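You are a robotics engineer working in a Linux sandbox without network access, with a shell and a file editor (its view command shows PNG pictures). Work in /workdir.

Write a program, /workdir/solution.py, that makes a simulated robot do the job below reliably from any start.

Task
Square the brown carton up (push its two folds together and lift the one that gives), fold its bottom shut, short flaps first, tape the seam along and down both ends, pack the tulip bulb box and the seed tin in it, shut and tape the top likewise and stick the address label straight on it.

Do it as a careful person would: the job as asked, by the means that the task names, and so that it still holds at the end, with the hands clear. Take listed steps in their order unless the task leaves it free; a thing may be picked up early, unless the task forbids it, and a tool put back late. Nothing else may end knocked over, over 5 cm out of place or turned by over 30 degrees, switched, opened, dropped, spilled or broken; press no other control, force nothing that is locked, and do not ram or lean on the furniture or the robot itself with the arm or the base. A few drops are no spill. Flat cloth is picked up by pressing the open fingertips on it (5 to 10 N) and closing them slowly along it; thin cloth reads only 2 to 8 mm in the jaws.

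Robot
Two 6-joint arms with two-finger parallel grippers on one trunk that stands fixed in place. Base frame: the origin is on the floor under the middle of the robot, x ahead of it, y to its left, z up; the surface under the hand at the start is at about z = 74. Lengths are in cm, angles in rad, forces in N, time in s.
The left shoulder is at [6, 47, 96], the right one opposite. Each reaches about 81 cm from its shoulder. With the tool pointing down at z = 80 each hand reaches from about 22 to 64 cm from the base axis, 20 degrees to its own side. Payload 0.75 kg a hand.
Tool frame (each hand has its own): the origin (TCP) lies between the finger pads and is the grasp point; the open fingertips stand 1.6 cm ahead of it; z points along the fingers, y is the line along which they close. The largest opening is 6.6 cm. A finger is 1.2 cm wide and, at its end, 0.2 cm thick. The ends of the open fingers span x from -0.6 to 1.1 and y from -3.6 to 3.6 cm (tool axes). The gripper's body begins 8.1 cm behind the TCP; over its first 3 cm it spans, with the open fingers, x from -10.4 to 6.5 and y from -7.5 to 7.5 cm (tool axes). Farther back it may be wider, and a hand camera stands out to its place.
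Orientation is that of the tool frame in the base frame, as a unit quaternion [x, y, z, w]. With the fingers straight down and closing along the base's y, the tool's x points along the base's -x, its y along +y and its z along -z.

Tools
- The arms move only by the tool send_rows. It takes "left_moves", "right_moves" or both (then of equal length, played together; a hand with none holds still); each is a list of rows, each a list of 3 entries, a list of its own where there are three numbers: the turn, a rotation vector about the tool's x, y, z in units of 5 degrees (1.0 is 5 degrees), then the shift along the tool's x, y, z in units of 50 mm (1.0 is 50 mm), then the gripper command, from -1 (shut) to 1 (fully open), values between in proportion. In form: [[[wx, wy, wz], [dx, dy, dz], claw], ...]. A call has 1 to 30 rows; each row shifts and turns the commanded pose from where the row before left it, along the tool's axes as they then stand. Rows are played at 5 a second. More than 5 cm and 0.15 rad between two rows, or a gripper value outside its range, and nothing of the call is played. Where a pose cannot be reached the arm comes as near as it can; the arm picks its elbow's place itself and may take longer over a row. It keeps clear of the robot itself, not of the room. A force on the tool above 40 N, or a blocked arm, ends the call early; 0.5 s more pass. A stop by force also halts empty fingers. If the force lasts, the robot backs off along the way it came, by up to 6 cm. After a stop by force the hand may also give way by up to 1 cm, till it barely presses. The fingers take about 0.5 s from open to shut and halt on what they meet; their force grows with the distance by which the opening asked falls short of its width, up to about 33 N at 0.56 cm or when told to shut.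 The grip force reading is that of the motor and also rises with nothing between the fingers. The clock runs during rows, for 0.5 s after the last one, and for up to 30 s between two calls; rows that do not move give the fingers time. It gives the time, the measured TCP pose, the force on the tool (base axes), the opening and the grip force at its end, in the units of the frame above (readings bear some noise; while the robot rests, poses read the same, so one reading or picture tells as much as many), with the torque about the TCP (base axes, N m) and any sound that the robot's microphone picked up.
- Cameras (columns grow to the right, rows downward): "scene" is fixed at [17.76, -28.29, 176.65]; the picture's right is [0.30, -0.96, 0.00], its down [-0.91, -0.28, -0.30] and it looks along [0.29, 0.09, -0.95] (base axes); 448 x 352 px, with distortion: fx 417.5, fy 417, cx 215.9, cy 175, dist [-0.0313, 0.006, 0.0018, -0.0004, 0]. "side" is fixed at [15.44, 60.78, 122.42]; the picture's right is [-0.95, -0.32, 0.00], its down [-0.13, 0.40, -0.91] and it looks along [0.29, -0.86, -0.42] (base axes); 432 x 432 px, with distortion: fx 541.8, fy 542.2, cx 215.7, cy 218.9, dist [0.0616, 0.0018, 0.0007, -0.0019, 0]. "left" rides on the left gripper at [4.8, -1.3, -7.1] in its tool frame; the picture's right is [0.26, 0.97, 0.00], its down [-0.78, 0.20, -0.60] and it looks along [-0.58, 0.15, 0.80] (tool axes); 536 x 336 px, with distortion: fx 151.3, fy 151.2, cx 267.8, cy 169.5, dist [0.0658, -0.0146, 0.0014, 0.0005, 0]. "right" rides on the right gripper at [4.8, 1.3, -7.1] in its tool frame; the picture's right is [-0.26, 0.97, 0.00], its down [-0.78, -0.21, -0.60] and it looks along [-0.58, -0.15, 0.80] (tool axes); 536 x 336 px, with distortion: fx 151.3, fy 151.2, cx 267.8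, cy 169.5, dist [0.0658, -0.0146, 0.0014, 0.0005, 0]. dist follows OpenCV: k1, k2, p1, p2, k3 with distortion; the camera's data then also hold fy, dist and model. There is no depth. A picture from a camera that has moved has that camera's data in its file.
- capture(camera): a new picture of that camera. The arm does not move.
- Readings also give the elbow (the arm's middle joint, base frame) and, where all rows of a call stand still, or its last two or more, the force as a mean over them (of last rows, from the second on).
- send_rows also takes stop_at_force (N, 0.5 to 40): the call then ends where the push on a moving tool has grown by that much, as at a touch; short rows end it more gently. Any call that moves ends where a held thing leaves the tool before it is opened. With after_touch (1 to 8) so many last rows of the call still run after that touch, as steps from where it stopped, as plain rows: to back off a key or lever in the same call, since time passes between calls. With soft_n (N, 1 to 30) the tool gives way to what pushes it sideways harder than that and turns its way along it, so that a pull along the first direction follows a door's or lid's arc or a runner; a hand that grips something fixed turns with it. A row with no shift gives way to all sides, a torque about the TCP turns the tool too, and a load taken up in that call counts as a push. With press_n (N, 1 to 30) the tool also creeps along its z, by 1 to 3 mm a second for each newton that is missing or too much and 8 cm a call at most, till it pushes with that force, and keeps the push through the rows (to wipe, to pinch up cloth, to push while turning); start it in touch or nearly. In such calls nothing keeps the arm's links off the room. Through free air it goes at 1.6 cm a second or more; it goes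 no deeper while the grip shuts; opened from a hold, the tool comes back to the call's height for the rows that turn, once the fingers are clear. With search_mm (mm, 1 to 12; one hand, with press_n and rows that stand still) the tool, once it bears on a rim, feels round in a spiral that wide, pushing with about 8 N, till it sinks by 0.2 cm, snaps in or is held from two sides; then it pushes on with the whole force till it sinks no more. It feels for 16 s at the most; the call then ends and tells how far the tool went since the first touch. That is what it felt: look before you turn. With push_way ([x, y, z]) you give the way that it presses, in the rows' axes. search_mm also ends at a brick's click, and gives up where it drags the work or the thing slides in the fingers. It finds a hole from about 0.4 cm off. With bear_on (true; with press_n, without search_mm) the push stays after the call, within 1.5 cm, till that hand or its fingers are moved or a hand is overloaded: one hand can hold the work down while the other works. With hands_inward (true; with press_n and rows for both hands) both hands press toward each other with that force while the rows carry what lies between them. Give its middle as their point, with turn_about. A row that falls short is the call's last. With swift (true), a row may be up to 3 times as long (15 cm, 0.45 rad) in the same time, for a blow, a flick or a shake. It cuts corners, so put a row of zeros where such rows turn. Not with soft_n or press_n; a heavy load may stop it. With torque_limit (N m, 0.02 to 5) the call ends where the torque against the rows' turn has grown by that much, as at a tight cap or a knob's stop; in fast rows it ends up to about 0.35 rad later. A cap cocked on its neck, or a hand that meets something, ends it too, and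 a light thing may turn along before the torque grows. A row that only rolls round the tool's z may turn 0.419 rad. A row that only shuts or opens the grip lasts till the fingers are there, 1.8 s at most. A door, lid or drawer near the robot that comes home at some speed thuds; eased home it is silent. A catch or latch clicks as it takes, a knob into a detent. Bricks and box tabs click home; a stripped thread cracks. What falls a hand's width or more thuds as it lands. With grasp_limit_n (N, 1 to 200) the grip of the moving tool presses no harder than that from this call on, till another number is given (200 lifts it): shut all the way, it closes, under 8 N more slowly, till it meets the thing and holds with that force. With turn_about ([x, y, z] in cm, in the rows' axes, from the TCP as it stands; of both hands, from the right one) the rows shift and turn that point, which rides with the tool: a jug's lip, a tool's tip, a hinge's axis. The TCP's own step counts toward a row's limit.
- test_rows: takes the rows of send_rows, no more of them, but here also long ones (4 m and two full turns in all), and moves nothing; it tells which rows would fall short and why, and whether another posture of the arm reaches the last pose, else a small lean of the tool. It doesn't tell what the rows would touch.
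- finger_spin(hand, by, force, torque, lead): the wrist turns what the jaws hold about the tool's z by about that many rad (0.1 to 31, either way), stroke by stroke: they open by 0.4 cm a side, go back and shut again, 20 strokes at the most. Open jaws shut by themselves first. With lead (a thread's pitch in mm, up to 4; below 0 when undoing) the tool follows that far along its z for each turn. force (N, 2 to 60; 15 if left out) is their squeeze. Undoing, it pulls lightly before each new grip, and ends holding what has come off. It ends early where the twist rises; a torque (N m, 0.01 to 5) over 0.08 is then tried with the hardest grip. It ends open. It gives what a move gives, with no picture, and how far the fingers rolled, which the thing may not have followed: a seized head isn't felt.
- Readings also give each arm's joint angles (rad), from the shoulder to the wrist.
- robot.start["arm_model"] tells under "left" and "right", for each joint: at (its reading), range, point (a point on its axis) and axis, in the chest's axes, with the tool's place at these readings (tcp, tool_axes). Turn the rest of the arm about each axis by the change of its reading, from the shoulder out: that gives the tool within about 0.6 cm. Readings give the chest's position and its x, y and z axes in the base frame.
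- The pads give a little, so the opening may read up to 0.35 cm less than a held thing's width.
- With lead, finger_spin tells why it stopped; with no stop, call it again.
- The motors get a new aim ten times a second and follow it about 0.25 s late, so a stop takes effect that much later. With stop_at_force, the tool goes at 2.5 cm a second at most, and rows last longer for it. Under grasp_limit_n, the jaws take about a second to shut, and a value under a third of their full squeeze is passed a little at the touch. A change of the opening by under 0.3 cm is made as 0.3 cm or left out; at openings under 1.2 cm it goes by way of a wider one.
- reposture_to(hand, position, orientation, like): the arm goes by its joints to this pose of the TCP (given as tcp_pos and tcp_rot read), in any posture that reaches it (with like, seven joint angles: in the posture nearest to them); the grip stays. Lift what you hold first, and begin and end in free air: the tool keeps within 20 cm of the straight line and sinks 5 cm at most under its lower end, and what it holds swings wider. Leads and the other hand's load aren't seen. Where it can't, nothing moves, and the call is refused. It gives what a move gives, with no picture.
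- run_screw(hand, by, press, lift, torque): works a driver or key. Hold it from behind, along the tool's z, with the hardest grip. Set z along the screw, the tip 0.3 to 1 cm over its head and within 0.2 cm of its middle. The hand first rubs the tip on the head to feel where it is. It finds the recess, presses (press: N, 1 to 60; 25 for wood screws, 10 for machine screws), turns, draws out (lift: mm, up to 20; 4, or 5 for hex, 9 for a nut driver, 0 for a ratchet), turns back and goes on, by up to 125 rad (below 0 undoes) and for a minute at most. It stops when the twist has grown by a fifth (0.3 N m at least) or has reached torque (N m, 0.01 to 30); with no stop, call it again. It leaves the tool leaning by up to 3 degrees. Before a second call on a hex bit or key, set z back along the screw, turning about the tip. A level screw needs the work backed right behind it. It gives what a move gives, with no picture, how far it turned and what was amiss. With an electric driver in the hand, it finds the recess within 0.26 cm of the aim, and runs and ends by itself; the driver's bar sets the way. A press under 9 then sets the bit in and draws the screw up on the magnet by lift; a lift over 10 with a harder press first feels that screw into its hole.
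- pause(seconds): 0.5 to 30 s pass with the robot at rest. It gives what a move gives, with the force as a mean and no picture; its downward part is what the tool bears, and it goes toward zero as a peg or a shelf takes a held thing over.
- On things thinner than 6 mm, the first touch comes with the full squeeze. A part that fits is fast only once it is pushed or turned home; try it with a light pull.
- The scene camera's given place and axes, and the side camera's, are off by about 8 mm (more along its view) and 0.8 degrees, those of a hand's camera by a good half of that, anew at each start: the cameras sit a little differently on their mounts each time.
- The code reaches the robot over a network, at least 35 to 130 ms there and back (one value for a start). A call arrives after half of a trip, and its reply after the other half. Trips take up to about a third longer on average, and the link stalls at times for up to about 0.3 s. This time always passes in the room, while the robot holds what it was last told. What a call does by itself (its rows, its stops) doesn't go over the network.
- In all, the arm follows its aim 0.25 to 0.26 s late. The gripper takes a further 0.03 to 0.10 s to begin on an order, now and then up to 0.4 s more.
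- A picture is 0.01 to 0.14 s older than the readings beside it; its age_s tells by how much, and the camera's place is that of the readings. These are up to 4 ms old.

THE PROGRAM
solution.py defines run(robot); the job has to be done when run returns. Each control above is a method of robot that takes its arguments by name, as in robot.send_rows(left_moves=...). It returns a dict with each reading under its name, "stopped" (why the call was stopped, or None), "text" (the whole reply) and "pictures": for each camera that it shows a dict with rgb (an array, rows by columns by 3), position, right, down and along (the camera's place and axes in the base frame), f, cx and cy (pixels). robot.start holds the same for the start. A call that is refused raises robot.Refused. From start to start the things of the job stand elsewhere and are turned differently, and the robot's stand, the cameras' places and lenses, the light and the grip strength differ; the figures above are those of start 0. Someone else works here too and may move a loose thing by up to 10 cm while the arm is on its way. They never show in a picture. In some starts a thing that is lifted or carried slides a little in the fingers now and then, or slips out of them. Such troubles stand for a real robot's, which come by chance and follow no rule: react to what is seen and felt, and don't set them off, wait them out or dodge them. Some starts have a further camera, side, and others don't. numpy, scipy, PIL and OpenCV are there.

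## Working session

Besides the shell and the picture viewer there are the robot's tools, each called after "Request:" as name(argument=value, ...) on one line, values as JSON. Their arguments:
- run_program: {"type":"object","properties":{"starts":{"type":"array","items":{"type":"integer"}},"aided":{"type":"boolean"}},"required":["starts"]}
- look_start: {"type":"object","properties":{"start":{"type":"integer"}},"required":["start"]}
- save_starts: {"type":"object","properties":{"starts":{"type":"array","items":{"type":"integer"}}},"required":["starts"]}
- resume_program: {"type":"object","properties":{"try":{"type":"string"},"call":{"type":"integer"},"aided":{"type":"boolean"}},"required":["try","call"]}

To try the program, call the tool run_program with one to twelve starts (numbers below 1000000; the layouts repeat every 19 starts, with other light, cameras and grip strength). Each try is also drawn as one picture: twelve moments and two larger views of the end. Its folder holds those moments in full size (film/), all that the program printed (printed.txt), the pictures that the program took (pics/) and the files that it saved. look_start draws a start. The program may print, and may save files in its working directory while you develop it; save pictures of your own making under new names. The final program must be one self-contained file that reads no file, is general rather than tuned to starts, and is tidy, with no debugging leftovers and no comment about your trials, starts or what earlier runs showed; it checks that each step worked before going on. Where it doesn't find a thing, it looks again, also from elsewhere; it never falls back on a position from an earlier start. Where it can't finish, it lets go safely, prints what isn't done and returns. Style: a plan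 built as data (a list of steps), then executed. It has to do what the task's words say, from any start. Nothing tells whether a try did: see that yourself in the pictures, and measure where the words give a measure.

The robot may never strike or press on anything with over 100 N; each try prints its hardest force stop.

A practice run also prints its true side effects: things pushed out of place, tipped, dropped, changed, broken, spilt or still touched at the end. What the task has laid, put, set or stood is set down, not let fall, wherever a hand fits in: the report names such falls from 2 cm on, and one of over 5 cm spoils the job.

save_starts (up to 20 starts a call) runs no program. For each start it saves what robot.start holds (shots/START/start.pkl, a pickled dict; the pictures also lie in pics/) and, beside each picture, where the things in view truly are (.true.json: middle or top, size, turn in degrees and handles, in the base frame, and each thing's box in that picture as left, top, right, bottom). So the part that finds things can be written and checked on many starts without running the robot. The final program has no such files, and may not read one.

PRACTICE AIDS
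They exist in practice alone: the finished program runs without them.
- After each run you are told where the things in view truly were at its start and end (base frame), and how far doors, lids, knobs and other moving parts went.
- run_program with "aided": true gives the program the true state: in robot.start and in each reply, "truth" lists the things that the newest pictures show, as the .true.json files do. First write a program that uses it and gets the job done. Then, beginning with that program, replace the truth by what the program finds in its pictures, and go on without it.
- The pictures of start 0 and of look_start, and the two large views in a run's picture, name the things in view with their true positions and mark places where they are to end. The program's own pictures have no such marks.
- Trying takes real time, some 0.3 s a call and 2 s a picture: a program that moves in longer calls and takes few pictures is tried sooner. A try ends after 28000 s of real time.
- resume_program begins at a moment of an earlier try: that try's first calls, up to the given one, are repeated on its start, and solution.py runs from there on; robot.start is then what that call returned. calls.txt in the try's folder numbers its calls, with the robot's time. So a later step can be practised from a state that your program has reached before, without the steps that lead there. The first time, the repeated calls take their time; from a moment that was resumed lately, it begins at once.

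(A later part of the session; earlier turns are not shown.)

Request:
run_program(starts=[401,1018,411,414,415,416,417,418,419,420,421,422])

```text
start 401: the program ran to its end; ended at 1164 s after 688 calls; force stops 0; side effects: none; picture: runs/169_start401/film.png
truly, at the start (base frame, cm): brown carton middle [38.5, -20.2, 74.2], turned -79.0 degrees; tulip bulb box middle [35.2, -0.4, 77.5], turned 172.0 degrees; brown carton inside top [34.1, -21.0, 81.8], turned -79.0 degrees; seed tin middle [40.1, 13.6, 77.7], turned 23.0 degrees; address label middle [47.0, 0.7, 81.5], turned -97.0 degrees; brown carton back top flap middle [50.0, -33.3, 75.1], turned to 0.0 degrees (shut 90.0, open 0.0); label feeder middle [49.6, 0.4, 77.7], turned -97.0 degrees; brown carton back wall middle [41.3, -34.9, 75.1], turned to 178.0 degrees (shut 90.0, open 0.0); brown carton right wall middle [41.8, -37.9, 74.4], turned to 2.0 degrees (shut 90.0, open 0.0); brown carton back bottom flap middle [32.5, -36.6, 75.1], turned to 0.0 degrees (shut 90.0, open 0.0); brown carton front top flap middle [47.2, -18.6, 74.2], turned to 0.0 degrees (shut 90.0, open 0.0); brown carton right bottom flap middle [33.5, -39.5, 74.4], turned to -0.0 degrees (shut 90.0, open 0.0); brown carton left top flap middle [46.3, -15.7, 74.8], turned to 0.0 degrees (shut 90.0, open 0.0); brown carton left wall middle [38.0, -17.2, 74.8], turned to 2.0 degrees (shut 90.0, open 0.0); red tape gun middle [39.4, -52.8, 76.9], turned -2.0 degrees; brown carton front bottom flap middle [29.8, -21.8, 74.2], turned to 0.0 degrees (shut 90.0, open 0.0)
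truly, at the end (base frame, cm): tulip bulb box middle [34.1, -14.5, 78.0], turned -168.0 degrees; brown carton inside top [33.9, -14.3, 74.8], turned -74.0 degrees; seed tin middle [33.5, -8.4, 78.5], turned 127.0 degrees; address label middle [36.8, -13.2, 84.5], turned -164.0 degrees; red tape gun middle [39.4, -52.9, 76.9], turned 0.0 degrees
truly, parts that move: brown carton back top flap turns from 90 (shut) to 0 (open) degrees: 0 at the start, -2.2 to 90.3 on the way, 90.2 at the end; brown carton back wall turns from 90 (shut) to 0 (open) degrees: 178 at the start, 45 to 178 on the way, 91.7 at the end; brown carton right wall turns from 90 (shut) to 0 (open) degrees: 2 at the start, 2 to 135 on the way, 88.3 at the end; brown carton back bottom flap turns from 90 (shut) to 0 (open) degrees: 0 at the start, -11.1 to 90.3 on the way, 90 at the end; brown carton front top flap turns from 90 (shut) to 0 (open) degrees: 0 at the start, -0.2 to 90.3 on the way, 90.2 at the end; brown carton right bottom flap turns from 90 (shut) to 0 (open) degrees: -0 at the start, -0 to 130.8 on the way, 89.7 at the end; brown carton left top flap turns from 90 (shut) to 0 (open) degrees: 0 at the start, -2.6 to 96.1 on the way, 89.9 at the end; brown carton left wall turns from 90 (shut) to 0 (open) degrees: 2 at the start, 2 to 135 on the way, 88.3 at the end
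Trouble with 'slide the flat carton to where there is room': the flat carton did not come along
The carton is packed, taped and labelled.

start 1018: the program ran to its end; ended at 1100 s after 670 calls; force stops 0; side effects: none; picture: runs/169_start1018/film.png
truly, at the start (base frame, cm): tulip bulb box middle [38.7, -7.2, 77.5], turned -97.0 degrees; brown carton inside top [30.5, -27.0, 81.8], turned -90.0 degrees; seed tin middle [28.4, -9.9, 77.7], turned 46.0 degrees; address label middle [49.0, -3.5, 81.5], turned -90.0 degrees; brown carton back bottom flap middle [26.1, -42.0, 75.1], turned to 0.0 degrees (shut 90.0, open 0.0); brown carton right bottom flap middle [26.5, -45.0, 74.4], turned to -0.0 degrees (shut 90.0, open 0.0); brown carton back wall middle [35.0, -42.0, 75.1], turned to 178.0 degrees (shut 90.0, open 0.0); brown carton right wall middle [35.0, -45.0, 74.4], turned to 2.0 degrees (shut 90.0, open 0.0); brown carton front bottom flap middle [26.1, -27.0, 74.2], turned to 0.0 degrees (shut 90.0, open 0.0); brown carton left bottom flap middle [26.5, -24.0, 74.8], turned to 0.0 degrees (shut 90.0, open 0.0); brown carton back top flap middle [43.9, -42.0, 75.1], turned to 0.0 degrees (shut 90.0, open 0.0); brown carton right top flap middle [43.5, -45.0, 74.4], turned to -0.0 degrees (shut 90.0, open 0.0); brown carton left wall middle [35.0, -24.0, 74.8], turned to 2.0 degrees (shut 90.0, open 0.0); brown carton front top flap middle [43.9, -27.0, 74.2], turned to 0.0 degrees (shut 90.0, open 0.0); brown carton left top flap middle [43.5, -24.0, 74.8], turned to 0.0 degrees (shut 90.0, open 0.0); red tape gun middle [38.9, -65.1, 76.9], turned 10.0 degrees
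truly, at the end (base frame, cm): brown carton middle [42.0, -16.9, 79.2], turned -79.0 degrees; tulip bulb box middle [35.0, -18.4, 78.0], turned 6.0 degrees; brown carton inside top [34.5, -18.4, 74.8], turned -79.0 degrees; seed tin middle [35.3, -12.5, 78.5], turned 155.0 degrees; address label middle [37.7, -18.0, 84.5], turned -168.0 degrees; red tape gun middle [39.1, -65.2, 76.9], turned 9.0 degrees
truly, parts that move: brown carton back bottom flap turns from 90 (shut) to 0 (open) degrees: 0 at the start, -10.3 to 90.3 on the way, 90 at the end; brown carton right bottom flap turns from 90 (shut) to 0 (open) degrees: -0 at the start, -0 to 127.9 on the way, 89.7 at the end; brown carton back wall turns from 90 (shut) to 0 (open) degrees: 178 at the start, 45 to 178 on the way, 92.5 at the end; brown carton right wall turns from 90 (shut) to 0 (open) degrees: 2 at the start, 2 to 135 on the way, 87.5 at the end; brown carton front bottom flap turns from 90 (shut) to 0 (open) degrees: 0 at the start, -0.9 to 90.3 on the way, 90 at the end; brown carton left bottom flap turns from 90 (shut) to 0 (open) degrees: 0 at the start, 0 to 107.4 on the way, 89.7 at the end; brown carton back top flap turns from 90 (shut) to 0 (open) degrees: 0 at the start, 0 to 90.3 on the way, 90.2 at the end; brown carton right top flap turns from 90 (shut) to 0 (open) degrees: -0 at the start, -0 to 126.6 on the way, 89.9 at the end
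The carton is packed, taped and labelled.

start 411: the program ran to its end; ended at 1201 s after 715 calls; force stops 0; side effects: none; picture: runs/169_start411/film.png
truly, at the start (base frame, cm): brown carton middle [45.9, -5.9, 74.2], turned -100.0 degrees; tulip bulb box middle [26.7, 6.6, 77.5], turned -68.0 degrees; brown carton inside top [41.6, -5.1, 81.8], turned -100.0 degrees; seed tin middle [24.9, 21.4, 77.7], turned -17.0 degrees; address label middle [45.7, 14.2, 81.5], turned -67.0 degrees; label feeder middle [48.0, 15.3, 77.7], turned -67.0 degrees; brown carton back bottom flap middle [34.6, -19.2, 75.1], turned to 0.0 degrees (shut 90.0, open 0.0); brown carton front bottom flap middle [37.2, -4.4, 74.2], turned to 0.0 degrees (shut 90.0, open 0.0); brown carton right bottom flap middle [34.5, -22.2, 74.4], turned to -0.0 degrees (shut 90.0, open 0.0); brown carton left bottom flap middle [38.1, -1.5, 74.8], turned to 0.0 degrees (shut 90.0, open 0.0); brown carton back wall middle [43.4, -20.7, 75.1], turned to 178.0 degrees (shut 90.0, open 0.0); brown carton left wall middle [46.5, -2.9, 74.8], turned to 2.0 degrees (shut 90.0, open 0.0); brown carton back top flap middle [52.1, -22.2, 75.1], turned to 0.0 degrees (shut 90.0, open 0.0); brown carton left top flap middle [54.8, -4.4, 74.8], turned to 0.0 degrees (shut 90.0, open 0.0); brown carton front top flap middle [54.7, -7.4, 74.2], turned to 0.0 degrees (shut 90.0, open 0.0)
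truly, at the end (base frame, cm): brown carton middle [43.4, -8.6, 79.2], turned -69.0 degrees; tulip bulb box middle [36.3, -11.6, 77.8], turned 19.0 degrees; brown carton inside top [36.2, -11.4, 74.8], turned -69.0 degrees; seed tin middle [35.5, -5.9, 78.5], turned 60.0 degrees; address label middle [39.7, -10.2, 84.5], turned -158.0 degrees; red tape gun middle [42.6, -58.7, 76.9], turned 19.0 degrees
truly, parts that move: brown carton back bottom flap turns from 90 (shut) to 0 (open) degrees: 0 at the start, -11.4 to 90.5 on the way, 90 at the end; brown carton front bottom flap turns from 90 (shut) to 0 (open) degrees: 0 at the start, -0.1 to 90.3 on the way, 90 at the end; brown carton right bottom flap turns from 90 (shut) to 0 (open) degrees: -0 at the start, -0 to 132.8 on the way, 89.7 at the end; brown carton left bottom flap turns from 90 (shut) to 0 (open) degrees: 0 at the start, 0 to 96.1 on the way, 89.7 at the end; brown carton back wall turns from 90 (shut) to 0 (open) degrees: 178 at the start, 45 to 178 on the way, 91.7 at the end; brown carton left wall turns from 90 (shut) to 0 (open) degrees: 2 at the start, 2 to 135 on the way, 88.3 at the end; brown carton back top flap turns from 90 (shut) to 0 (open) degrees: 0 at the start, -0.9 to 90.3 on the way, 90.2 at the end; brown carton left top flap turns from 90 (shut) to 0 (open) degrees: 0 at the start, -1.4 to 96.6 on the way, 90 at the end
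Trouble with 'stand the seed tin out of the way': the seed tin has been moved
Trouble with 'slide the flat carton to where there is room': the flat carton did not come along
Trouble with 'push the folds together and lift one': the fold did not give
Trouble with 'take the tape gun': stopped in row 4 (right hand): the held thing left the tool; the commanded pose is now the measured one
The carton is packed, taped and labelled.

start 414: the program ran to its end; ended at 1258 s after 732 calls; force stops 0; side effects: none; picture: runs/169_start414/film.png
truly, at the start (base frame, cm): brown carton middle [41.8, -11.2, 74.2], turned -109.0 degrees; tulip bulb box middle [43.5, 11.7, 77.5], turned 92.0 degrees; brown carton inside top [37.6, -9.8, 81.8], turned -109.0 degrees; seed tin middle [30.1, 19.5, 77.7], turned -98.0 degrees; address label middle [59.4, 8.2, 81.5], turned -101.0 degrees; brown carton back wall middle [37.0, -25.4, 75.1], turned to 178.0 degrees (shut 90.0, open 0.0); brown carton back top flap middle [45.4, -28.3, 75.1], turned to 0.0 degrees (shut 90.0, open 0.0); brown carton back bottom flap middle [28.6, -22.5, 75.1], turned to 0.0 degrees (shut 90.0, open 0.0); brown carton right bottom flap middle [27.9, -25.5, 74.4], turned to -0.0 degrees (shut 90.0, open 0.0); brown carton left wall middle [42.8, -8.4, 74.8], turned to 2.0 degrees (shut 90.0, open 0.0); brown carton front top flap middle [50.2, -14.1, 74.2], turned to 0.0 degrees (shut 90.0, open 0.0); brown carton left top flap middle [50.8, -11.2, 74.8], turned to 0.0 degrees (shut 90.0, open 0.0); brown carton front bottom flap middle [33.4, -8.4, 74.2], turned to 0.0 degrees (shut 90.0, open 0.0); brown carton left bottom flap middle [34.8, -5.6, 74.8], turned to 0.0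 degrees (shut 90.0, open 0.0); red tape gun middle [44.5, -49.0, 76.9], turned -6.0 degrees; label feeder middle [61.9, 7.7, 77.7], turned -101.0 degrees
truly, at the end (base frame, cm): brown carton middle [47.0, -6.4, 79.2], turned -62.0 degrees; tulip bulb box middle [40.4, -10.0, 77.8], turned -154.0 degrees; brown carton inside top [40.2, -10.1, 74.8], turned -62.0 degrees; seed tin middle [38.9, -4.8, 78.5], turned 20.0 degrees; address label middle [43.1, -8.3, 84.5], turned -151.0 degrees; red tape gun middle [45.0, -50.3, 76.9], turned 0.0 degrees
truly, parts that move: brown carton back wall turns from 90 (shut) to 0 (open) degrees: 178 at the start, 45 to 178 on the way, 90.7 at the end; brown carton back top flap turns from 90 (shut) to 0 (open) degrees: 0 at the start, -2.7 to 90.3 on the way, 90.2 at the end; brown carton back bottom flap turns from 90 (shut) to 0 (open) degrees: 0 at the start, -7 to 90.6 on the way, 90 at the end; brown carton right bottom flap turns from 90 (shut) to 0 (open) degrees: -0 at the start, -0 to 130.9 on the way, 89.7 at the end; brown carton left wall turns from 90 (shut) to 0 (open) degrees: 2 at the start, 2 to 135 on the way, 89.3 at the end; brown carton front top flap turns from 90 (shut) to 0 (open) degrees: 0 at the start, -1.2 to 90.3 on the way, 90.3 at the end; brown carton left top flap turns from 90 (shut) to 0 (open) degrees: 0 at the start, -1.5 to 98.4 on the way, 90 at the end; brown carton front bottom flap turns from 90 (shut) to 0 (open) degrees: 0 at the start, 0 to 90.3 on the way, 90 at the end
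Trouble with 'stand the tulip bulb box out of the way': stopped in row 5 (left hand): the held thing left the tool; the commanded pose is now the measured one
Trouble with 'fold the bottom's far long flap': the far flap did not fold
The carton is packed, taped and labelled.

start 415: the program ran to its end; ended at 1072 s after 636 calls; force stops 0; side effects: none; picture: runs/169_start415/film.png
truly, at the start (base frame, cm): tulip bulb box middle [45.8, 0.5, 77.5], turned 90.0 degrees; brown carton inside top [40.5, -17.0, 81.8], turned -90.0 degrees; seed tin middle [51.2, 18.5, 77.7], turned 121.0 degrees; address label middle [59.0, 6.5, 81.5], turned -90.0 degrees; brown carton back bottom flap middle [36.1, -32.0, 75.1], turned to 0.0 degrees (shut 90.0, open 0.0); brown carton back wall middle [45.0, -32.0, 75.1], turned to 178.0 degrees (shut 90.0, open 0.0); brown carton right bottom flap middle [36.5, -35.0, 74.4], turned to -0.0 degrees (shut 90.0, open 0.0); brown carton right wall middle [45.0, -35.0, 74.4], turned to 2.0 degrees (shut 90.0, open 0.0); brown carton front bottom flap middle [36.1, -17.0, 74.2], turned to 0.0 degrees (shut 90.0, open 0.0); brown carton back top flap middle [53.9, -32.0, 75.1], turned to 0.0 degrees (shut 90.0, open 0.0); brown carton left bottom flap middle [36.5, -14.0, 74.8], turned to 0.0 degrees (shut 90.0, open 0.0); brown carton left wall middle [45.0, -14.0, 74.8], turned to 2.0 degrees (shut 90.0, open 0.0); brown carton front top flap middle [53.9, -17.0, 74.2], turned to 0.0 degrees (shut 90.0, open 0.0); brown carton left top flap middle [53.5, -14.0, 74.8], turned to 0.0 degrees (shut 90.0, open 0.0); red tape gun middle [48.9, -55.1, 76.9], turned 10.0 degrees; leaflet middle [80.9, -28.5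, 87.3], turned -90.0 degrees
truly, at the end (base frame, cm): brown carton middle [48.0, -10.9, 79.2], turned -74.0 degrees; tulip bulb box middle [40.5, -13.2, 78.0], turned -168.0 degrees; brown carton inside top [40.7, -13.1, 74.8], turned -74.0 degrees; seed tin middle [40.6, -7.1, 78.5], turned -140.0 degrees; address label middle [44.4, -11.8, 84.5], turned -163.0 degrees
truly, parts that move: brown carton back bottom flap turns from 90 (shut) to 0 (open) degrees: 0 at the start, -6.4 to 90.4 on the way, 90 at the end; brown carton back wall turns from 90 (shut) to 0 (open) degrees: 178 at the start, 45 to 178 on the way, 91.5 at the end; brown carton right bottom flap turns from 90 (shut) to 0 (open) degrees: -0 at the start, -0 to 135.2 on the way, 89.7 at the end; brown carton right wall turns from 90 (shut) to 0 (open) degrees: 2 at the start, 2 to 135 on the way, 88.5 at the end; brown carton front bottom flap turns from 90 (shut) to 0 (open) degrees: 0 at the start, 0 to 90.3 on the way, 90 at the end; brown carton back top flap turns from 90 (shut) to 0 (open) degrees: 0 at the start, -0.8 to 90.3 on the way, 90.2 at the end; brown carton left bottom flap turns from 90 (shut) to 0 (open) degrees: 0 at the start, 0 to 95.7 on the way, 89.7 at the end; brown carton left wall turns from 90 (shut) to 0 (open) degrees: 2 at the start, 2 to 135 on the way, 88.5 at the end
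Trouble with 'stand the tulip bulb box out of the way': the tulip bulb box has been moved
The carton is packed, taped and labelled.

start 416: the program ran to its end; ended at 1181 s after 671 calls; force stops 0; side effects: none; picture: runs/169_start416/film.png
truly, at the start (base frame, cm): brown carton middle [30.2, -12.2, 74.2], turned -66.0 degrees; tulip bulb box middle [31.0, 6.0, 77.5], turned 15.0 degrees; brown carton inside top [26.1, -14.0, 81.8], turned -66.0 degrees; seed tin middle [22.3, 15.3, 77.7], turned -105.0 degrees; address label middle [36.1, 19.0, 81.5], turned -54.0 degrees; label feeder middle [38.2, 20.5, 77.7], turned -54.0 degrees; brown carton left wall middle [28.9, -9.5, 74.8], turned to 2.0 degrees (shut 90.0, open 0.0); brown carton left top flap middle [36.7, -6.0, 74.8], turned to 0.0 degrees (shut 90.0, open 0.0); brown carton front top flap middle [38.3, -8.6, 74.2], turned to 0.0 degrees (shut 90.0, open 0.0); brown carton left bottom flap middle [21.2, -12.9, 74.8], turned to 0.0 degrees (shut 90.0, open 0.0); brown carton back wall middle [36.2, -25.9, 75.1], turned to 178.0 degrees (shut 90.0, open 0.0); brown carton front bottom flap middle [22.0, -15.8, 74.2], turned to 0.0 degrees (shut 90.0, open 0.0); brown carton back top flap middle [44.4, -22.3, 75.1], turned to 0.0 degrees (shut 90.0, open 0.0); brown carton back bottom flap middle [28.1, -29.5, 75.1], turned to 0.0 degrees (shut 90.0, open 0.0); brown carton right top flap middle [45.2, -25.2, 74.4], turned to -0.0 degrees (shut 90.0, open 0.0); leaflet middle [68.4, -21.0, 87.3], turned -90.0 degrees
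truly, at the end (base frame, cm): brown carton middle [43.8, -7.1, 79.2], turned -65.0 degrees; tulip bulb box middle [36.8, -10.2, 78.0], turned 20.0 degrees; brown carton inside top [36.9, -10.4, 74.8], turned -65.0 degrees; seed tin middle [35.7, -4.3, 78.5], turned -22.0 degrees; address label middle [39.5, -8.9, 84.5], turned -155.0 degrees; red tape gun middle [37.5, -52.8, 76.9], turned 14.0 degrees; label feeder middle [38.2, 20.5, 77.7], turned -54.0 degrees
truly, parts that move: brown carton left wall turns from 90 (shut) to 0 (open) degrees: 2 at the start, 2 to 135 on the way, 88.8 at the end; brown carton left top flap turns from 90 (shut) to 0 (open) degrees: 0 at the start, -3.6 to 95.2 on the way, 90 at the end; brown carton front top flap turns from 90 (shut) to 0 (open) degrees: 0 at the start, -0.5 to 90.3 on the way, 90.3 at the end; brown carton left bottom flap turns from 90 (shut) to 0 (open) degrees: 0 at the start, 0 to 93.5 on the way, 89.7 at the end; brown carton back wall turns from 90 (shut) to 0 (open) degrees: 178 at the start, 45 to 178 on the way, 91.2 at the end; brown carton front bottom flap turns from 90 (shut) to 0 (open) degrees: 0 at the start, 0 to 90.3 on the way, 90 at the end; brown carton back top flap turns from 90 (shut) to 0 (open) degrees: 0 at the start, -1.7 to 90.3 on the way, 90.2 at the end; brown carton back bottom flap turns from 90 (shut) to 0 (open) degrees: 0 at the start, -6.1 to 90.4 on the way, 90 at the end
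Trouble with 'slide the flat carton to where there is room': the flat carton did not come along
The carton is packed, taped and labelled.

start 417: the program ran to its end; ended at 1112 s after 628 calls; force stops 0; side effects: none; picture: runs/169_start417/film.png
truly, at the start (base frame, cm): brown carton middle [45.6, -13.8, 74.2], turned -91.0 degrees; tulip bulb box middle [32.2, 11.3, 77.5], turned 59.0 degrees; brown carton inside top [41.2, -13.7, 81.8], turned -91.0 degrees; seed tin middle [40.0, 24.0, 77.7], turned -132.0 degrees; address label middle [56.7, 6.3, 81.5], turned -70.0 degrees; brown carton front bottom flap middle [36.7, -13.6, 74.2], turned to 0.0 degrees (shut 90.0, open 0.0); brown carton left bottom flap middle [37.2, -10.6, 74.8], turned to 0.0 degrees (shut 90.0, open 0.0); brown carton back bottom flap middle [36.4, -28.6, 75.1], turned to 0.0 degrees (shut 90.0, open 0.0); brown carton left wall middle [45.7, -10.8, 74.8], turned to 2.0 degrees (shut 90.0, open 0.0); brown carton back wall middle [45.3, -28.8, 75.1], turned to 178.0 degrees (shut 90.0, open 0.0); brown carton right bottom flap middle [36.8, -31.6, 74.4], turned to -0.0 degrees (shut 90.0, open 0.0); brown carton left top flap middle [54.2, -11.0, 74.8], turned to 0.0 degrees (shut 90.0, open 0.0); brown carton front top flap middle [54.5, -14.0, 74.2], turned to 0.0 degrees (shut 90.0, open 0.0); brown carton back top flap middle [54.2, -29.0, 75.1], turned to 0.0 degrees (shut 90.0, open 0.0); label feeder middle [59.2, 7.2, 77.7], turned -70.0 degrees; red tape gun middle [47.0, -48.3, 76.9], turned 10.0 degrees
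truly, at the end (base frame, cm): brown carton middle [49.7, -12.6, 79.2], turned -62.0 degrees; tulip bulb box middle [43.0, -16.0, 77.8], turned 27.0 degrees; brown carton inside top [42.9, -16.1, 74.8], turned -62.0 degrees; seed tin middle [41.2, -10.3, 78.5], turned -19.0 degrees; address label middle [45.6, -14.5, 84.5], turned -151.0 degrees
truly, parts that move: brown carton front bottom flap turns from 90 (shut) to 0 (open) degrees: 0 at the start, 0 to 90.3 on the way, 90 at the end; brown carton left bottom flap turns from 90 (shut) to 0 (open) degrees: 0 at the start, 0 to 92.9 on the way, 89.7 at the end; brown carton back bottom flap turns from 90 (shut) to 0 (open) degrees: 0 at the start, -8.2 to 90.6 on the way, 90 at the end; brown carton left wall turns from 90 (shut) to 0 (open) degrees: 2 at the start, 2 to 135 on the way, 89 at the end; brown carton back wall turns from 90 (shut) to 0 (open) degrees: 178 at the start, 45 to 178 on the way, 91 at the end; brown carton right bottom flap turns from 90 (shut) to 0 (open) degrees: -0 at the start, -0 to 132.7 on the way, 89.7 at the end; brown carton left top flap turns from 90 (shut) to 0 (open) degrees: 0 at the start, -2.8 to 96 on the way, 89.9 at the end; brown carton front top flap turns from 90 (shut) to 0 (open) degrees: 0 at the start, -0.4 to 90.4 on the way, 90.2 at the end
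The carton is packed, taped and labelled.

start 418: the program ran to its end; ended at 1134 s after 665 calls; force stops 0; side effects: none; picture: runs/169_start418/film.png
truly, at the start (base frame, cm): brown carton middle [43.0, -22.6, 74.2], turned -95.0 degrees; tulip bulb box middle [40.0, 0.0, 77.5], turned 1.0 degrees; brown carton inside top [38.6, -22.2, 81.8], turned -95.0 degrees; seed tin middle [44.1, 11.4, 77.7], turned -57.0 degrees; address label middle [60.1, -1.1, 81.5], turned -90.0 degrees; brown carton back bottom flap middle [32.9, -36.8, 75.1], turned to 0.0 degrees (shut 90.0, open 0.0); brown carton front bottom flap middle [34.2, -21.8, 74.2], turned to 0.0 degrees (shut 90.0, open 0.0); brown carton left bottom flap middle [34.8, -18.9, 74.8], turned to 0.0 degrees (shut 90.0, open 0.0); brown carton back wall middle [41.8, -37.5, 75.1], turned to 178.0 degrees (shut 90.0, open 0.0); brown carton right bottom flap middle [33.1, -39.8, 74.4], turned to -0.0 degrees (shut 90.0, open 0.0); brown carton left wall middle [43.3, -19.6, 74.8], turned to 2.0 degrees (shut 90.0, open 0.0); brown carton right wall middle [41.6, -40.5, 74.4], turned to 2.0 degrees (shut 90.0, open 0.0); brown carton back top flap middle [50.7, -38.2, 75.1], turned to 0.0 degrees (shut 90.0, open 0.0); brown carton front top flap middle [51.9, -23.3, 74.2], turned to 0.0 degrees (shut 90.0, open 0.0); brown carton left top flap middle [51.7, -20.3, 74.8], turned to 0.0 degrees (shut 90.0, open 0.0); brown carton right top flap middle [50.0, -41.2, 74.4], turned to -0.0 degrees (shut 90.0, open 0.0)
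truly, at the end (base frame, cm): brown carton middle [51.7, -15.3, 79.2], turned -60.0 degrees; tulip bulb box middle [45.2, -19.3, 77.9], turned 28.0 degrees; brown carton inside top [45.0, -19.2, 74.8], turned -60.0 degrees; seed tin middle [43.7, -13.8, 78.5], turned 59.0 degrees; address label middle [48.0, -17.3, 84.5], turned -149.0 degrees
truly, parts that move: brown carton back bottom flap turns from 90 (shut) to 0 (open) degrees: 0 at the start, -6.6 to 90.6 on the way, 90 at the end; brown carton front bottom flap turns from 90 (shut) to 0 (open) degrees: 0 at the start, -0.2 to 90.3 on the way, 90 at the end; brown carton left bottom flap turns from 90 (shut) to 0 (open) degrees: 0 at the start, 0 to 95 on the way, 89.7 at the end; brown carton back wall turns from 90 (shut) to 0 (open) degrees: 178 at the start, 45 to 178 on the way, 90.7 at the end; brown carton right bottom flap turns from 90 (shut) to 0 (open) degrees: -0 at the start, -0 to 137.3 on the way, 89.7 at the end; brown carton left wall turns from 90 (shut) to 0 (open) degrees: 2 at the start, 2 to 135 on the way, 89.3 at the end; brown carton right wall turns from 90 (shut) to 0 (open) degrees: 2 at the start, 2 to 135 on the way, 89.3 at the end; brown carton back top flap turns from 90 (shut) to 0 (open) degrees: 0 at the start, -0.3 to 90.3 on the way, 90.1 at the end
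The carton is packed, taped and labelled.

start 419: the program ran to its end; ended at 1123 s after 676 calls; force stops 0; side effects: none; picture: runs/169_start419/film.png
truly, at the start (base frame, cm): tulip bulb box middle [40.5, -3.3, 77.5], turned -2.0 degrees; brown carton inside top [40.5, -22.0, 81.8], turned -90.0 degrees; seed tin middle [47.4, 8.4, 77.7], turned -31.0 degrees; address label middle [59.0, 1.5, 81.5], turned -90.0 degrees; brown carton back wall middle [45.0, -37.0, 75.1], turned to 178.0 degrees (shut 90.0, open 0.0); brown carton right wall middle [45.0, -40.0, 74.4], turned to 2.0 degrees (shut 90.0, open 0.0); brown carton back bottom flap middle [36.1, -37.0, 75.1], turned to 0.0 degrees (shut 90.0, open 0.0); brown carton right bottom flap middle [36.5, -40.0, 74.4], turned to -0.0 degrees (shut 90.0, open 0.0); brown carton back top flap middle [53.9, -37.0, 75.1], turned to 0.0 degrees (shut 90.0, open 0.0); brown carton right top flap middle [53.5, -40.0, 74.4], turned to -0.0 degrees (shut 90.0, open 0.0); red tape gun middle [48.9, -60.1, 76.9], turned 10.0 degrees; brown carton front bottom flap middle [36.1, -22.0, 74.2], turned to 0.0 degrees (shut 90.0, open 0.0); brown carton left wall middle [45.0, -19.0, 74.8], turned to 2.0 degrees (shut 90.0, open 0.0); brown carton front top flap middle [53.9, -22.0, 74.2], turned to 0.0 degrees (shut 90.0, open 0.0); brown carton left bottom flap middle [36.5, -19.0, 74.8], turned to 0.0 degrees (shut 90.0, open 0.0); brown carton left top flap middle [53.5, -19.0, 74.8], turned to 0.0 degrees (shut 90.0, open 0.0)
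truly, at the end (base frame, cm): brown carton middle [51.0, -13.6, 79.2], turned -61.0 degrees; tulip bulb box middle [44.5, -17.2, 77.9], turned 28.0 degrees; brown carton inside top [44.3, -17.4, 74.8], turned -61.0 degrees; seed tin middle [42.9, -11.1, 78.5], turned 132.0 degrees; address label middle [46.7, -14.9, 84.5], turned -152.0 degrees
truly, parts that move: brown carton back wall turns from 90 (shut) to 0 (open) degrees: 178 at the start, 45 to 178 on the way, 90.8 at the end; brown carton right wall turns from 90 (shut) to 0 (open) degrees: 2 at the start, 2 to 135 on the way, 89.2 at the end; brown carton back bottom flap turns from 90 (shut) to 0 (open) degrees: 0 at the start, -6.7 to 90.4 on the way, 90 at the end; brown carton right bottom flap turns from 90 (shut) to 0 (open) degrees: -0 at the start, -0 to 133.8 on the way, 89.7 at the end; brown carton back top flap turns from 90 (shut) to 0 (open) degrees: 0 at the start, -0.8 to 90.3 on the way, 90.2 at the end; brown carton right top flap turns from 90 (shut) to 0 (open) degrees: -0 at the start, -0 to 130.2 on the way, 89.9 at the end; brown carton front bottom flap turns from 90 (shut) to 0 (open) degrees: 0 at the start, -0.1 to 90.3 on the way, 90 at the end; brown carton left wall turns from 90 (shut) to 0 (open) degrees: 2 at the start, 2 to 135 on the way, 89.2 at the end
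The carton is packed, taped and labelled.

start 420: the program ran to its end; ended at 422 s after 270 calls; force stops 0; side effects: none; picture: runs/169_start420/film.png
truly, at the start (base frame, cm): brown carton middle [38.5, -20.2, 74.2], turned -79.0 degrees; tulip bulb box middle [35.2, -0.4, 77.5], turned 172.0 degrees; brown carton inside top [34.1, -21.0, 81.8], turned -79.0 degrees; seed tin middle [40.1, 13.6, 77.7], turned 23.0 degrees; address label middle [47.0, 0.7, 81.5], turned -97.0 degrees; label feeder middle [49.6, 0.4, 77.7], turned -97.0 degrees; brown carton back wall middle [41.2, -34.9, 75.1], turned to 178.0 degrees (shut 90.0, open 0.0); brown carton left wall middle [38.0, -17.2, 74.8], turned to 2.0 degrees (shut 90.0, open 0.0); brown carton front bottom flap middle [29.8, -21.8, 74.2], turned to 0.0 degrees (shut 90.0, open 0.0); brown carton left bottom flap middle [29.6, -18.8, 74.8], turned to 0.0 degrees (shut 90.0, open 0.0); brown carton back bottom flap middle [32.5, -36.6, 75.1], turned to 0.0 degrees (shut 90.0, open 0.0); brown carton front top flap middle [47.2, -18.6, 74.2], turned to 0.0 degrees (shut 90.0, open 0.0); brown carton left top flap middle [46.3, -15.7, 74.8], turned to 0.0 degrees (shut 90.0, open 0.0); brown carton back top flap middle [50.0, -33.3, 75.1], turned to 0.0 degrees (shut 90.0, open 0.0); brown carton right bottom flap middle [33.4, -39.5, 74.4], turned to -0.0 degrees (shut 90.0, open 0.0); red tape gun middle [39.4, -52.8, 76.9], turned -2.0 degrees
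truly, at the end (base frame, cm): brown carton middle [31.1, -61.2, 77.9], turned -85.0 degrees; tulip bulb box middle [49.4, 22.2, 77.5], turned 171.0 degrees; brown carton inside top [26.6, -64.1, 85.0], turned -85.0 degrees; seed tin middle [40.1, 13.6, 77.7], turned 23.0 degrees; address label middle [47.0, 0.7, 81.5], turned -97.0 degrees; brown carton left bottom flap middle [22.0, -57.1, 86.9], turned to 0.2 degrees (shut 90.0, open 0.0); brown carton back bottom flap middle [22.6, -72.3, 88.8], turned to 0.0 degrees (shut 90.0, open 0.0); brown carton left wall middle [30.5, -56.5, 87.2], turned to 66.1 degrees (shut 90.0, open 0.0); brown carton back wall middle [31.4, -71.7, 89.1], turned to 113.9 degrees (shut 90.0, open 0.0); brown carton left top flap middle [38.9, -55.9, 87.5], turned to -0.0 degrees (shut 90.0, open 0.0); brown carton front bottom flap middle [22.3, -61.8, 77.7], turned to 1.3 degrees (shut 90.0, open 0.0); brown carton back top flap middle [40.3, -71.1, 89.4], turned to 0.1 degrees (shut 90.0, open 0.0); brown carton right bottom flap middle [23.6, -77.0, 79.5], turned to -0.0 degrees (shut 90.0, open 0.0); red tape gun middle [39.4, -53.0, 76.9], turned 0.0 degrees
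truly, parts that move: brown carton back wall turns from 90 (shut) to 0 (open) degrees: 178 at the start, 45 to 178 on the way, 113.9 at the end; brown carton left wall turns from 90 (shut) to 0 (open) degrees: 2 at the start, 2 to 135 on the way, 66.1 at the end; brown carton front bottom flap turns from 90 (shut) to 0 (open) degrees: 0 at the start, 0 to 1.3 on the way, 1.3 at the end; brown carton left bottom flap turns from 90 (shut) to 0 (open) degrees: 0 at the start, 0 to 0.2 on the way, 0.2 at the end; brown carton back bottom flap turns from 90 (shut) to 0 (open) degrees: 0 at the start, 0 to 0 on the way, 0 at the end; brown carton front top flap turns from 90 (shut) to 0 (open) degrees: 0 at the start, 0 to 1.3 on the way, 1.3 at the end; brown carton left top flap turns from 90 (shut) to 0 (open) degrees: 0 at the start, 0 to 0 on the way, -0 at the end; brown carton back top flap turns from 90 (shut) to 0 (open) degrees: 0 at the start, 0 to 0.1 on the way, 0.1 at the end
Trouble with 'slide the flat carton to where there is room': the flat carton did not come along
Trouble with 'square the carton up': the lying carton is not to be seen
Trouble with 'square the carton up': the lying carton is not to be seen
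Trouble with 'square the carton up': the lying carton is not to be seen
Trouble with 'square the carton up': the lying carton is not to be seen
Not done: square the carton up; stand the carton bottom up; fold the bottom's short flaps; fold the bottom's far long flap; fold the bottom's near long flap; take the tape gun; tape the bottom; put the tape gun back; turn the carton over; pack the tulip bulb box; pack the seed tin; slide the carton to where both arms reach it; fold the top's short flaps; fold the top's far long flap; fold the top's near long flap; take the tape gun again; tape the top; put the tape gun back again; make room at the label feeder; peel the label off the feeder; stick the label on

start 421: the program ran to its end; ended at 1050 s after 626 calls; force stops 0; side effects: none; picture: runs/169_start421/film.png
truly, at the start (base frame, cm): tulip bulb box middle [36.4, 3.7, 77.5], turned 53.0 degrees; brown carton inside top [44.4, -15.0, 81.8], turned -101.0 degrees; seed tin middle [31.9, 22.2, 77.7], turned -168.0 degrees; address label middle [52.2, 4.2, 81.5], turned -99.0 degrees; brown carton front bottom flap middle [40.0, -14.1, 74.2], turned to 0.0 degrees (shut 90.0, open 0.0); brown carton left bottom flap middle [41.0, -11.3, 74.8], turned to 0.0 degrees (shut 90.0, open 0.0); brown carton back bottom flap middle [37.1, -28.8, 75.1], turned to 0.0 degrees (shut 90.0, open 0.0); brown carton left wall middle [49.3, -12.9, 74.8], turned to 2.0 degrees (shut 90.0, open 0.0); brown carton back wall middle [45.8, -30.6, 75.1], turned to 178.0 degrees (shut 90.0, open 0.0); brown carton right bottom flap middle [36.9, -31.9, 74.4], turned to -0.0 degrees (shut 90.0, open 0.0); brown carton right wall middle [45.2, -33.5, 74.4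], turned to 2.0 degrees (shut 90.0, open 0.0); brown carton left top flap middle [57.7, -14.6, 74.8], turned to 0.0 degrees (shut 90.0, open 0.0); brown carton front top flap middle [57.5, -17.6, 74.2], turned to 0.0 degrees (shut 90.0, open 0.0); brown carton back top flap middle [54.5, -32.3, 75.1], turned to 0.0 degrees (shut 90.0, open 0.0); label feeder middle [54.7, 3.8, 77.7], turned -99.0 degrees; red tape gun middle [43.9, -51.2, 76.9], turned 16.0 degrees
truly, at the end (base frame, cm): brown carton middle [45.7, -7.2, 79.2], turned -63.0 degrees; tulip bulb box middle [39.3, -10.6, 77.8], turned 24.0 degrees; brown carton inside top [38.9, -10.7, 74.8], turned -63.0 degrees; seed tin middle [38.0, -5.0, 78.5], turned -56.0 degrees; address label middle [41.8, -9.2, 84.5], turned -152.0 degrees; red tape gun middle [43.1, -51.3, 76.9], turned 17.0 degrees
truly, parts that move: brown carton front bottom flap turns from 90 (shut) to 0 (open) degrees: 0 at the start, -0.7 to 90.3 on the way, 90 at the end; brown carton left bottom flap turns from 90 (shut) to 0 (open) degrees: 0 at the start, 0 to 97.5 on the way, 89.7 at the end; brown carton back bottom flap turns from 90 (shut) to 0 (open) degrees: 0 at the start, -11 to 90.7 on the way, 90 at the end; brown carton left wall turns from 90 (shut) to 0 (open) degrees: 2 at the start, 2 to 134.9 on the way, 88.7 at the end; brown carton back wall turns from 90 (shut) to 0 (open) degrees: 178 at the start, 45.1 to 178 on the way, 91.3 at the end; brown carton right bottom flap turns from 90 (shut) to 0 (open) degrees: -0 at the start, -0 to 137.1 on the way, 89.7 at the end; brown carton right wall turns from 90 (shut) to 0 (open) degrees: 2 at the start, 2 to 135 on the way, 88.7 at the end; brown carton left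 top flap turns from 90 (shut) to 0 (open) degrees: 0 at the start, -1.4 to 99.1 on the way, 90 at the end
The carton is packed, taped and labelled.

start 422: the program ran to its end; ended at 1201 s after 722 calls; force stops 0; side effects: none; picture: runs/169_start422/film.png
truly, at the start (base frame, cm): brown carton middle [36.9, -9.4, 74.2], turned -96.0 degrees; tulip bulb box middle [34.3, 11.4, 77.5], turned -30.0 degrees; brown carton inside top [32.4, -8.9, 81.8], turned -96.0 degrees; seed tin middle [30.4, 23.0, 77.7], turned 141.0 degrees; address label middle [55.1, 17.2, 81.5], turned -88.0 degrees; brown carton left wall middle [37.2, -6.4, 74.8], turned to 2.0 degrees (shut 90.0, open 0.0); brown carton left bottom flap middle [28.8, -5.5, 74.8], turned to 0.0 degrees (shut 90.0, open 0.0); brown carton front bottom flap middle [28.0, -8.4, 74.2], turned to 0.0 degrees (shut 90.0, open 0.0); brown carton back wall middle [35.3, -24.3, 75.1], turned to 178.0 degrees (shut 90.0, open 0.0); brown carton back bottom flap middle [26.5, -23.3, 75.1], turned to 0.0 degrees (shut 90.0, open 0.0); brown carton left top flap middle [45.6, -7.3, 74.8], turned to 0.0 degrees (shut 90.0, open 0.0); brown carton front top flap middle [45.7, -10.3, 74.2], turned to 0.0 degrees (shut 90.0, open 0.0); brown carton right wall middle [35.0, -27.3, 74.4], turned to 2.0 degrees (shut 90.0, open 0.0); brown carton right bottom flap middle [26.5, -26.4, 74.4], turned to -0.0 degrees (shut 90.0, open 0.0); brown carton back top flap middle [44.1, -25.2, 75.1], turned to 0.0 degrees (shut 90.0, open 0.0); brown carton right top flap middle [43.4, -28.2, 74.4], turned to -0.0 degrees (shut 90.0, open 0.0)
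truly, at the end (base frame, cm): brown carton middle [46.5, -6.5, 79.2], turned -62.0 degrees; tulip bulb box middle [39.9, -10.1, 77.8], turned 26.0 degrees; brown carton inside top [39.7, -10.1, 74.8], turned -62.0 degrees; seed tin middle [38.5, -4.3, 78.5], turned -112.0 degrees; address label middle [42.3, -8.6, 84.5], turned -152.0 degrees
truly, parts that move: brown carton left wall turns from 90 (shut) to 0 (open) degrees: 2 at the start, 2 to 135 on the way, 89 at the end; brown carton left bottom flap turns from 90 (shut) to 0 (open) degrees: 0 at the start, 0 to 100.2 on the way, 89.7 at the end; brown carton front bottom flap turns from 90 (shut) to 0 (open) degrees: 0 at the start, 0 to 90.3 on the way, 90 at the end; brown carton back wall turns from 90 (shut) to 0 (open) degrees: 178 at the start, 45 to 178 on the way, 91 at the end; brown carton back bottom flap turns from 90 (shut) to 0 (open) degrees: 0 at the start, -6.2 to 90.3 on the way, 90 at the end; brown carton left top flap turns from 90 (shut) to 0 (open) degrees: 0 at the start, -1.5 to 99.2 on the way, 90 at the end; brown carton front top flap turns from 90 (shut) to 0 (open) degrees: 0 at the start, -0.4 to 90.3 on the way, 90.3 at the end; brown carton right wall turns from 90 (shut) to 0 (open) degrees: 2 at the start, 2 to 135 on the way, 89 at the end
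Trouble with 'tape the bottom': stopped in row 8 (right hand): the held thing left the tool; the commanded pose is now the measured one
The carton is packed, taped and labelled.
```

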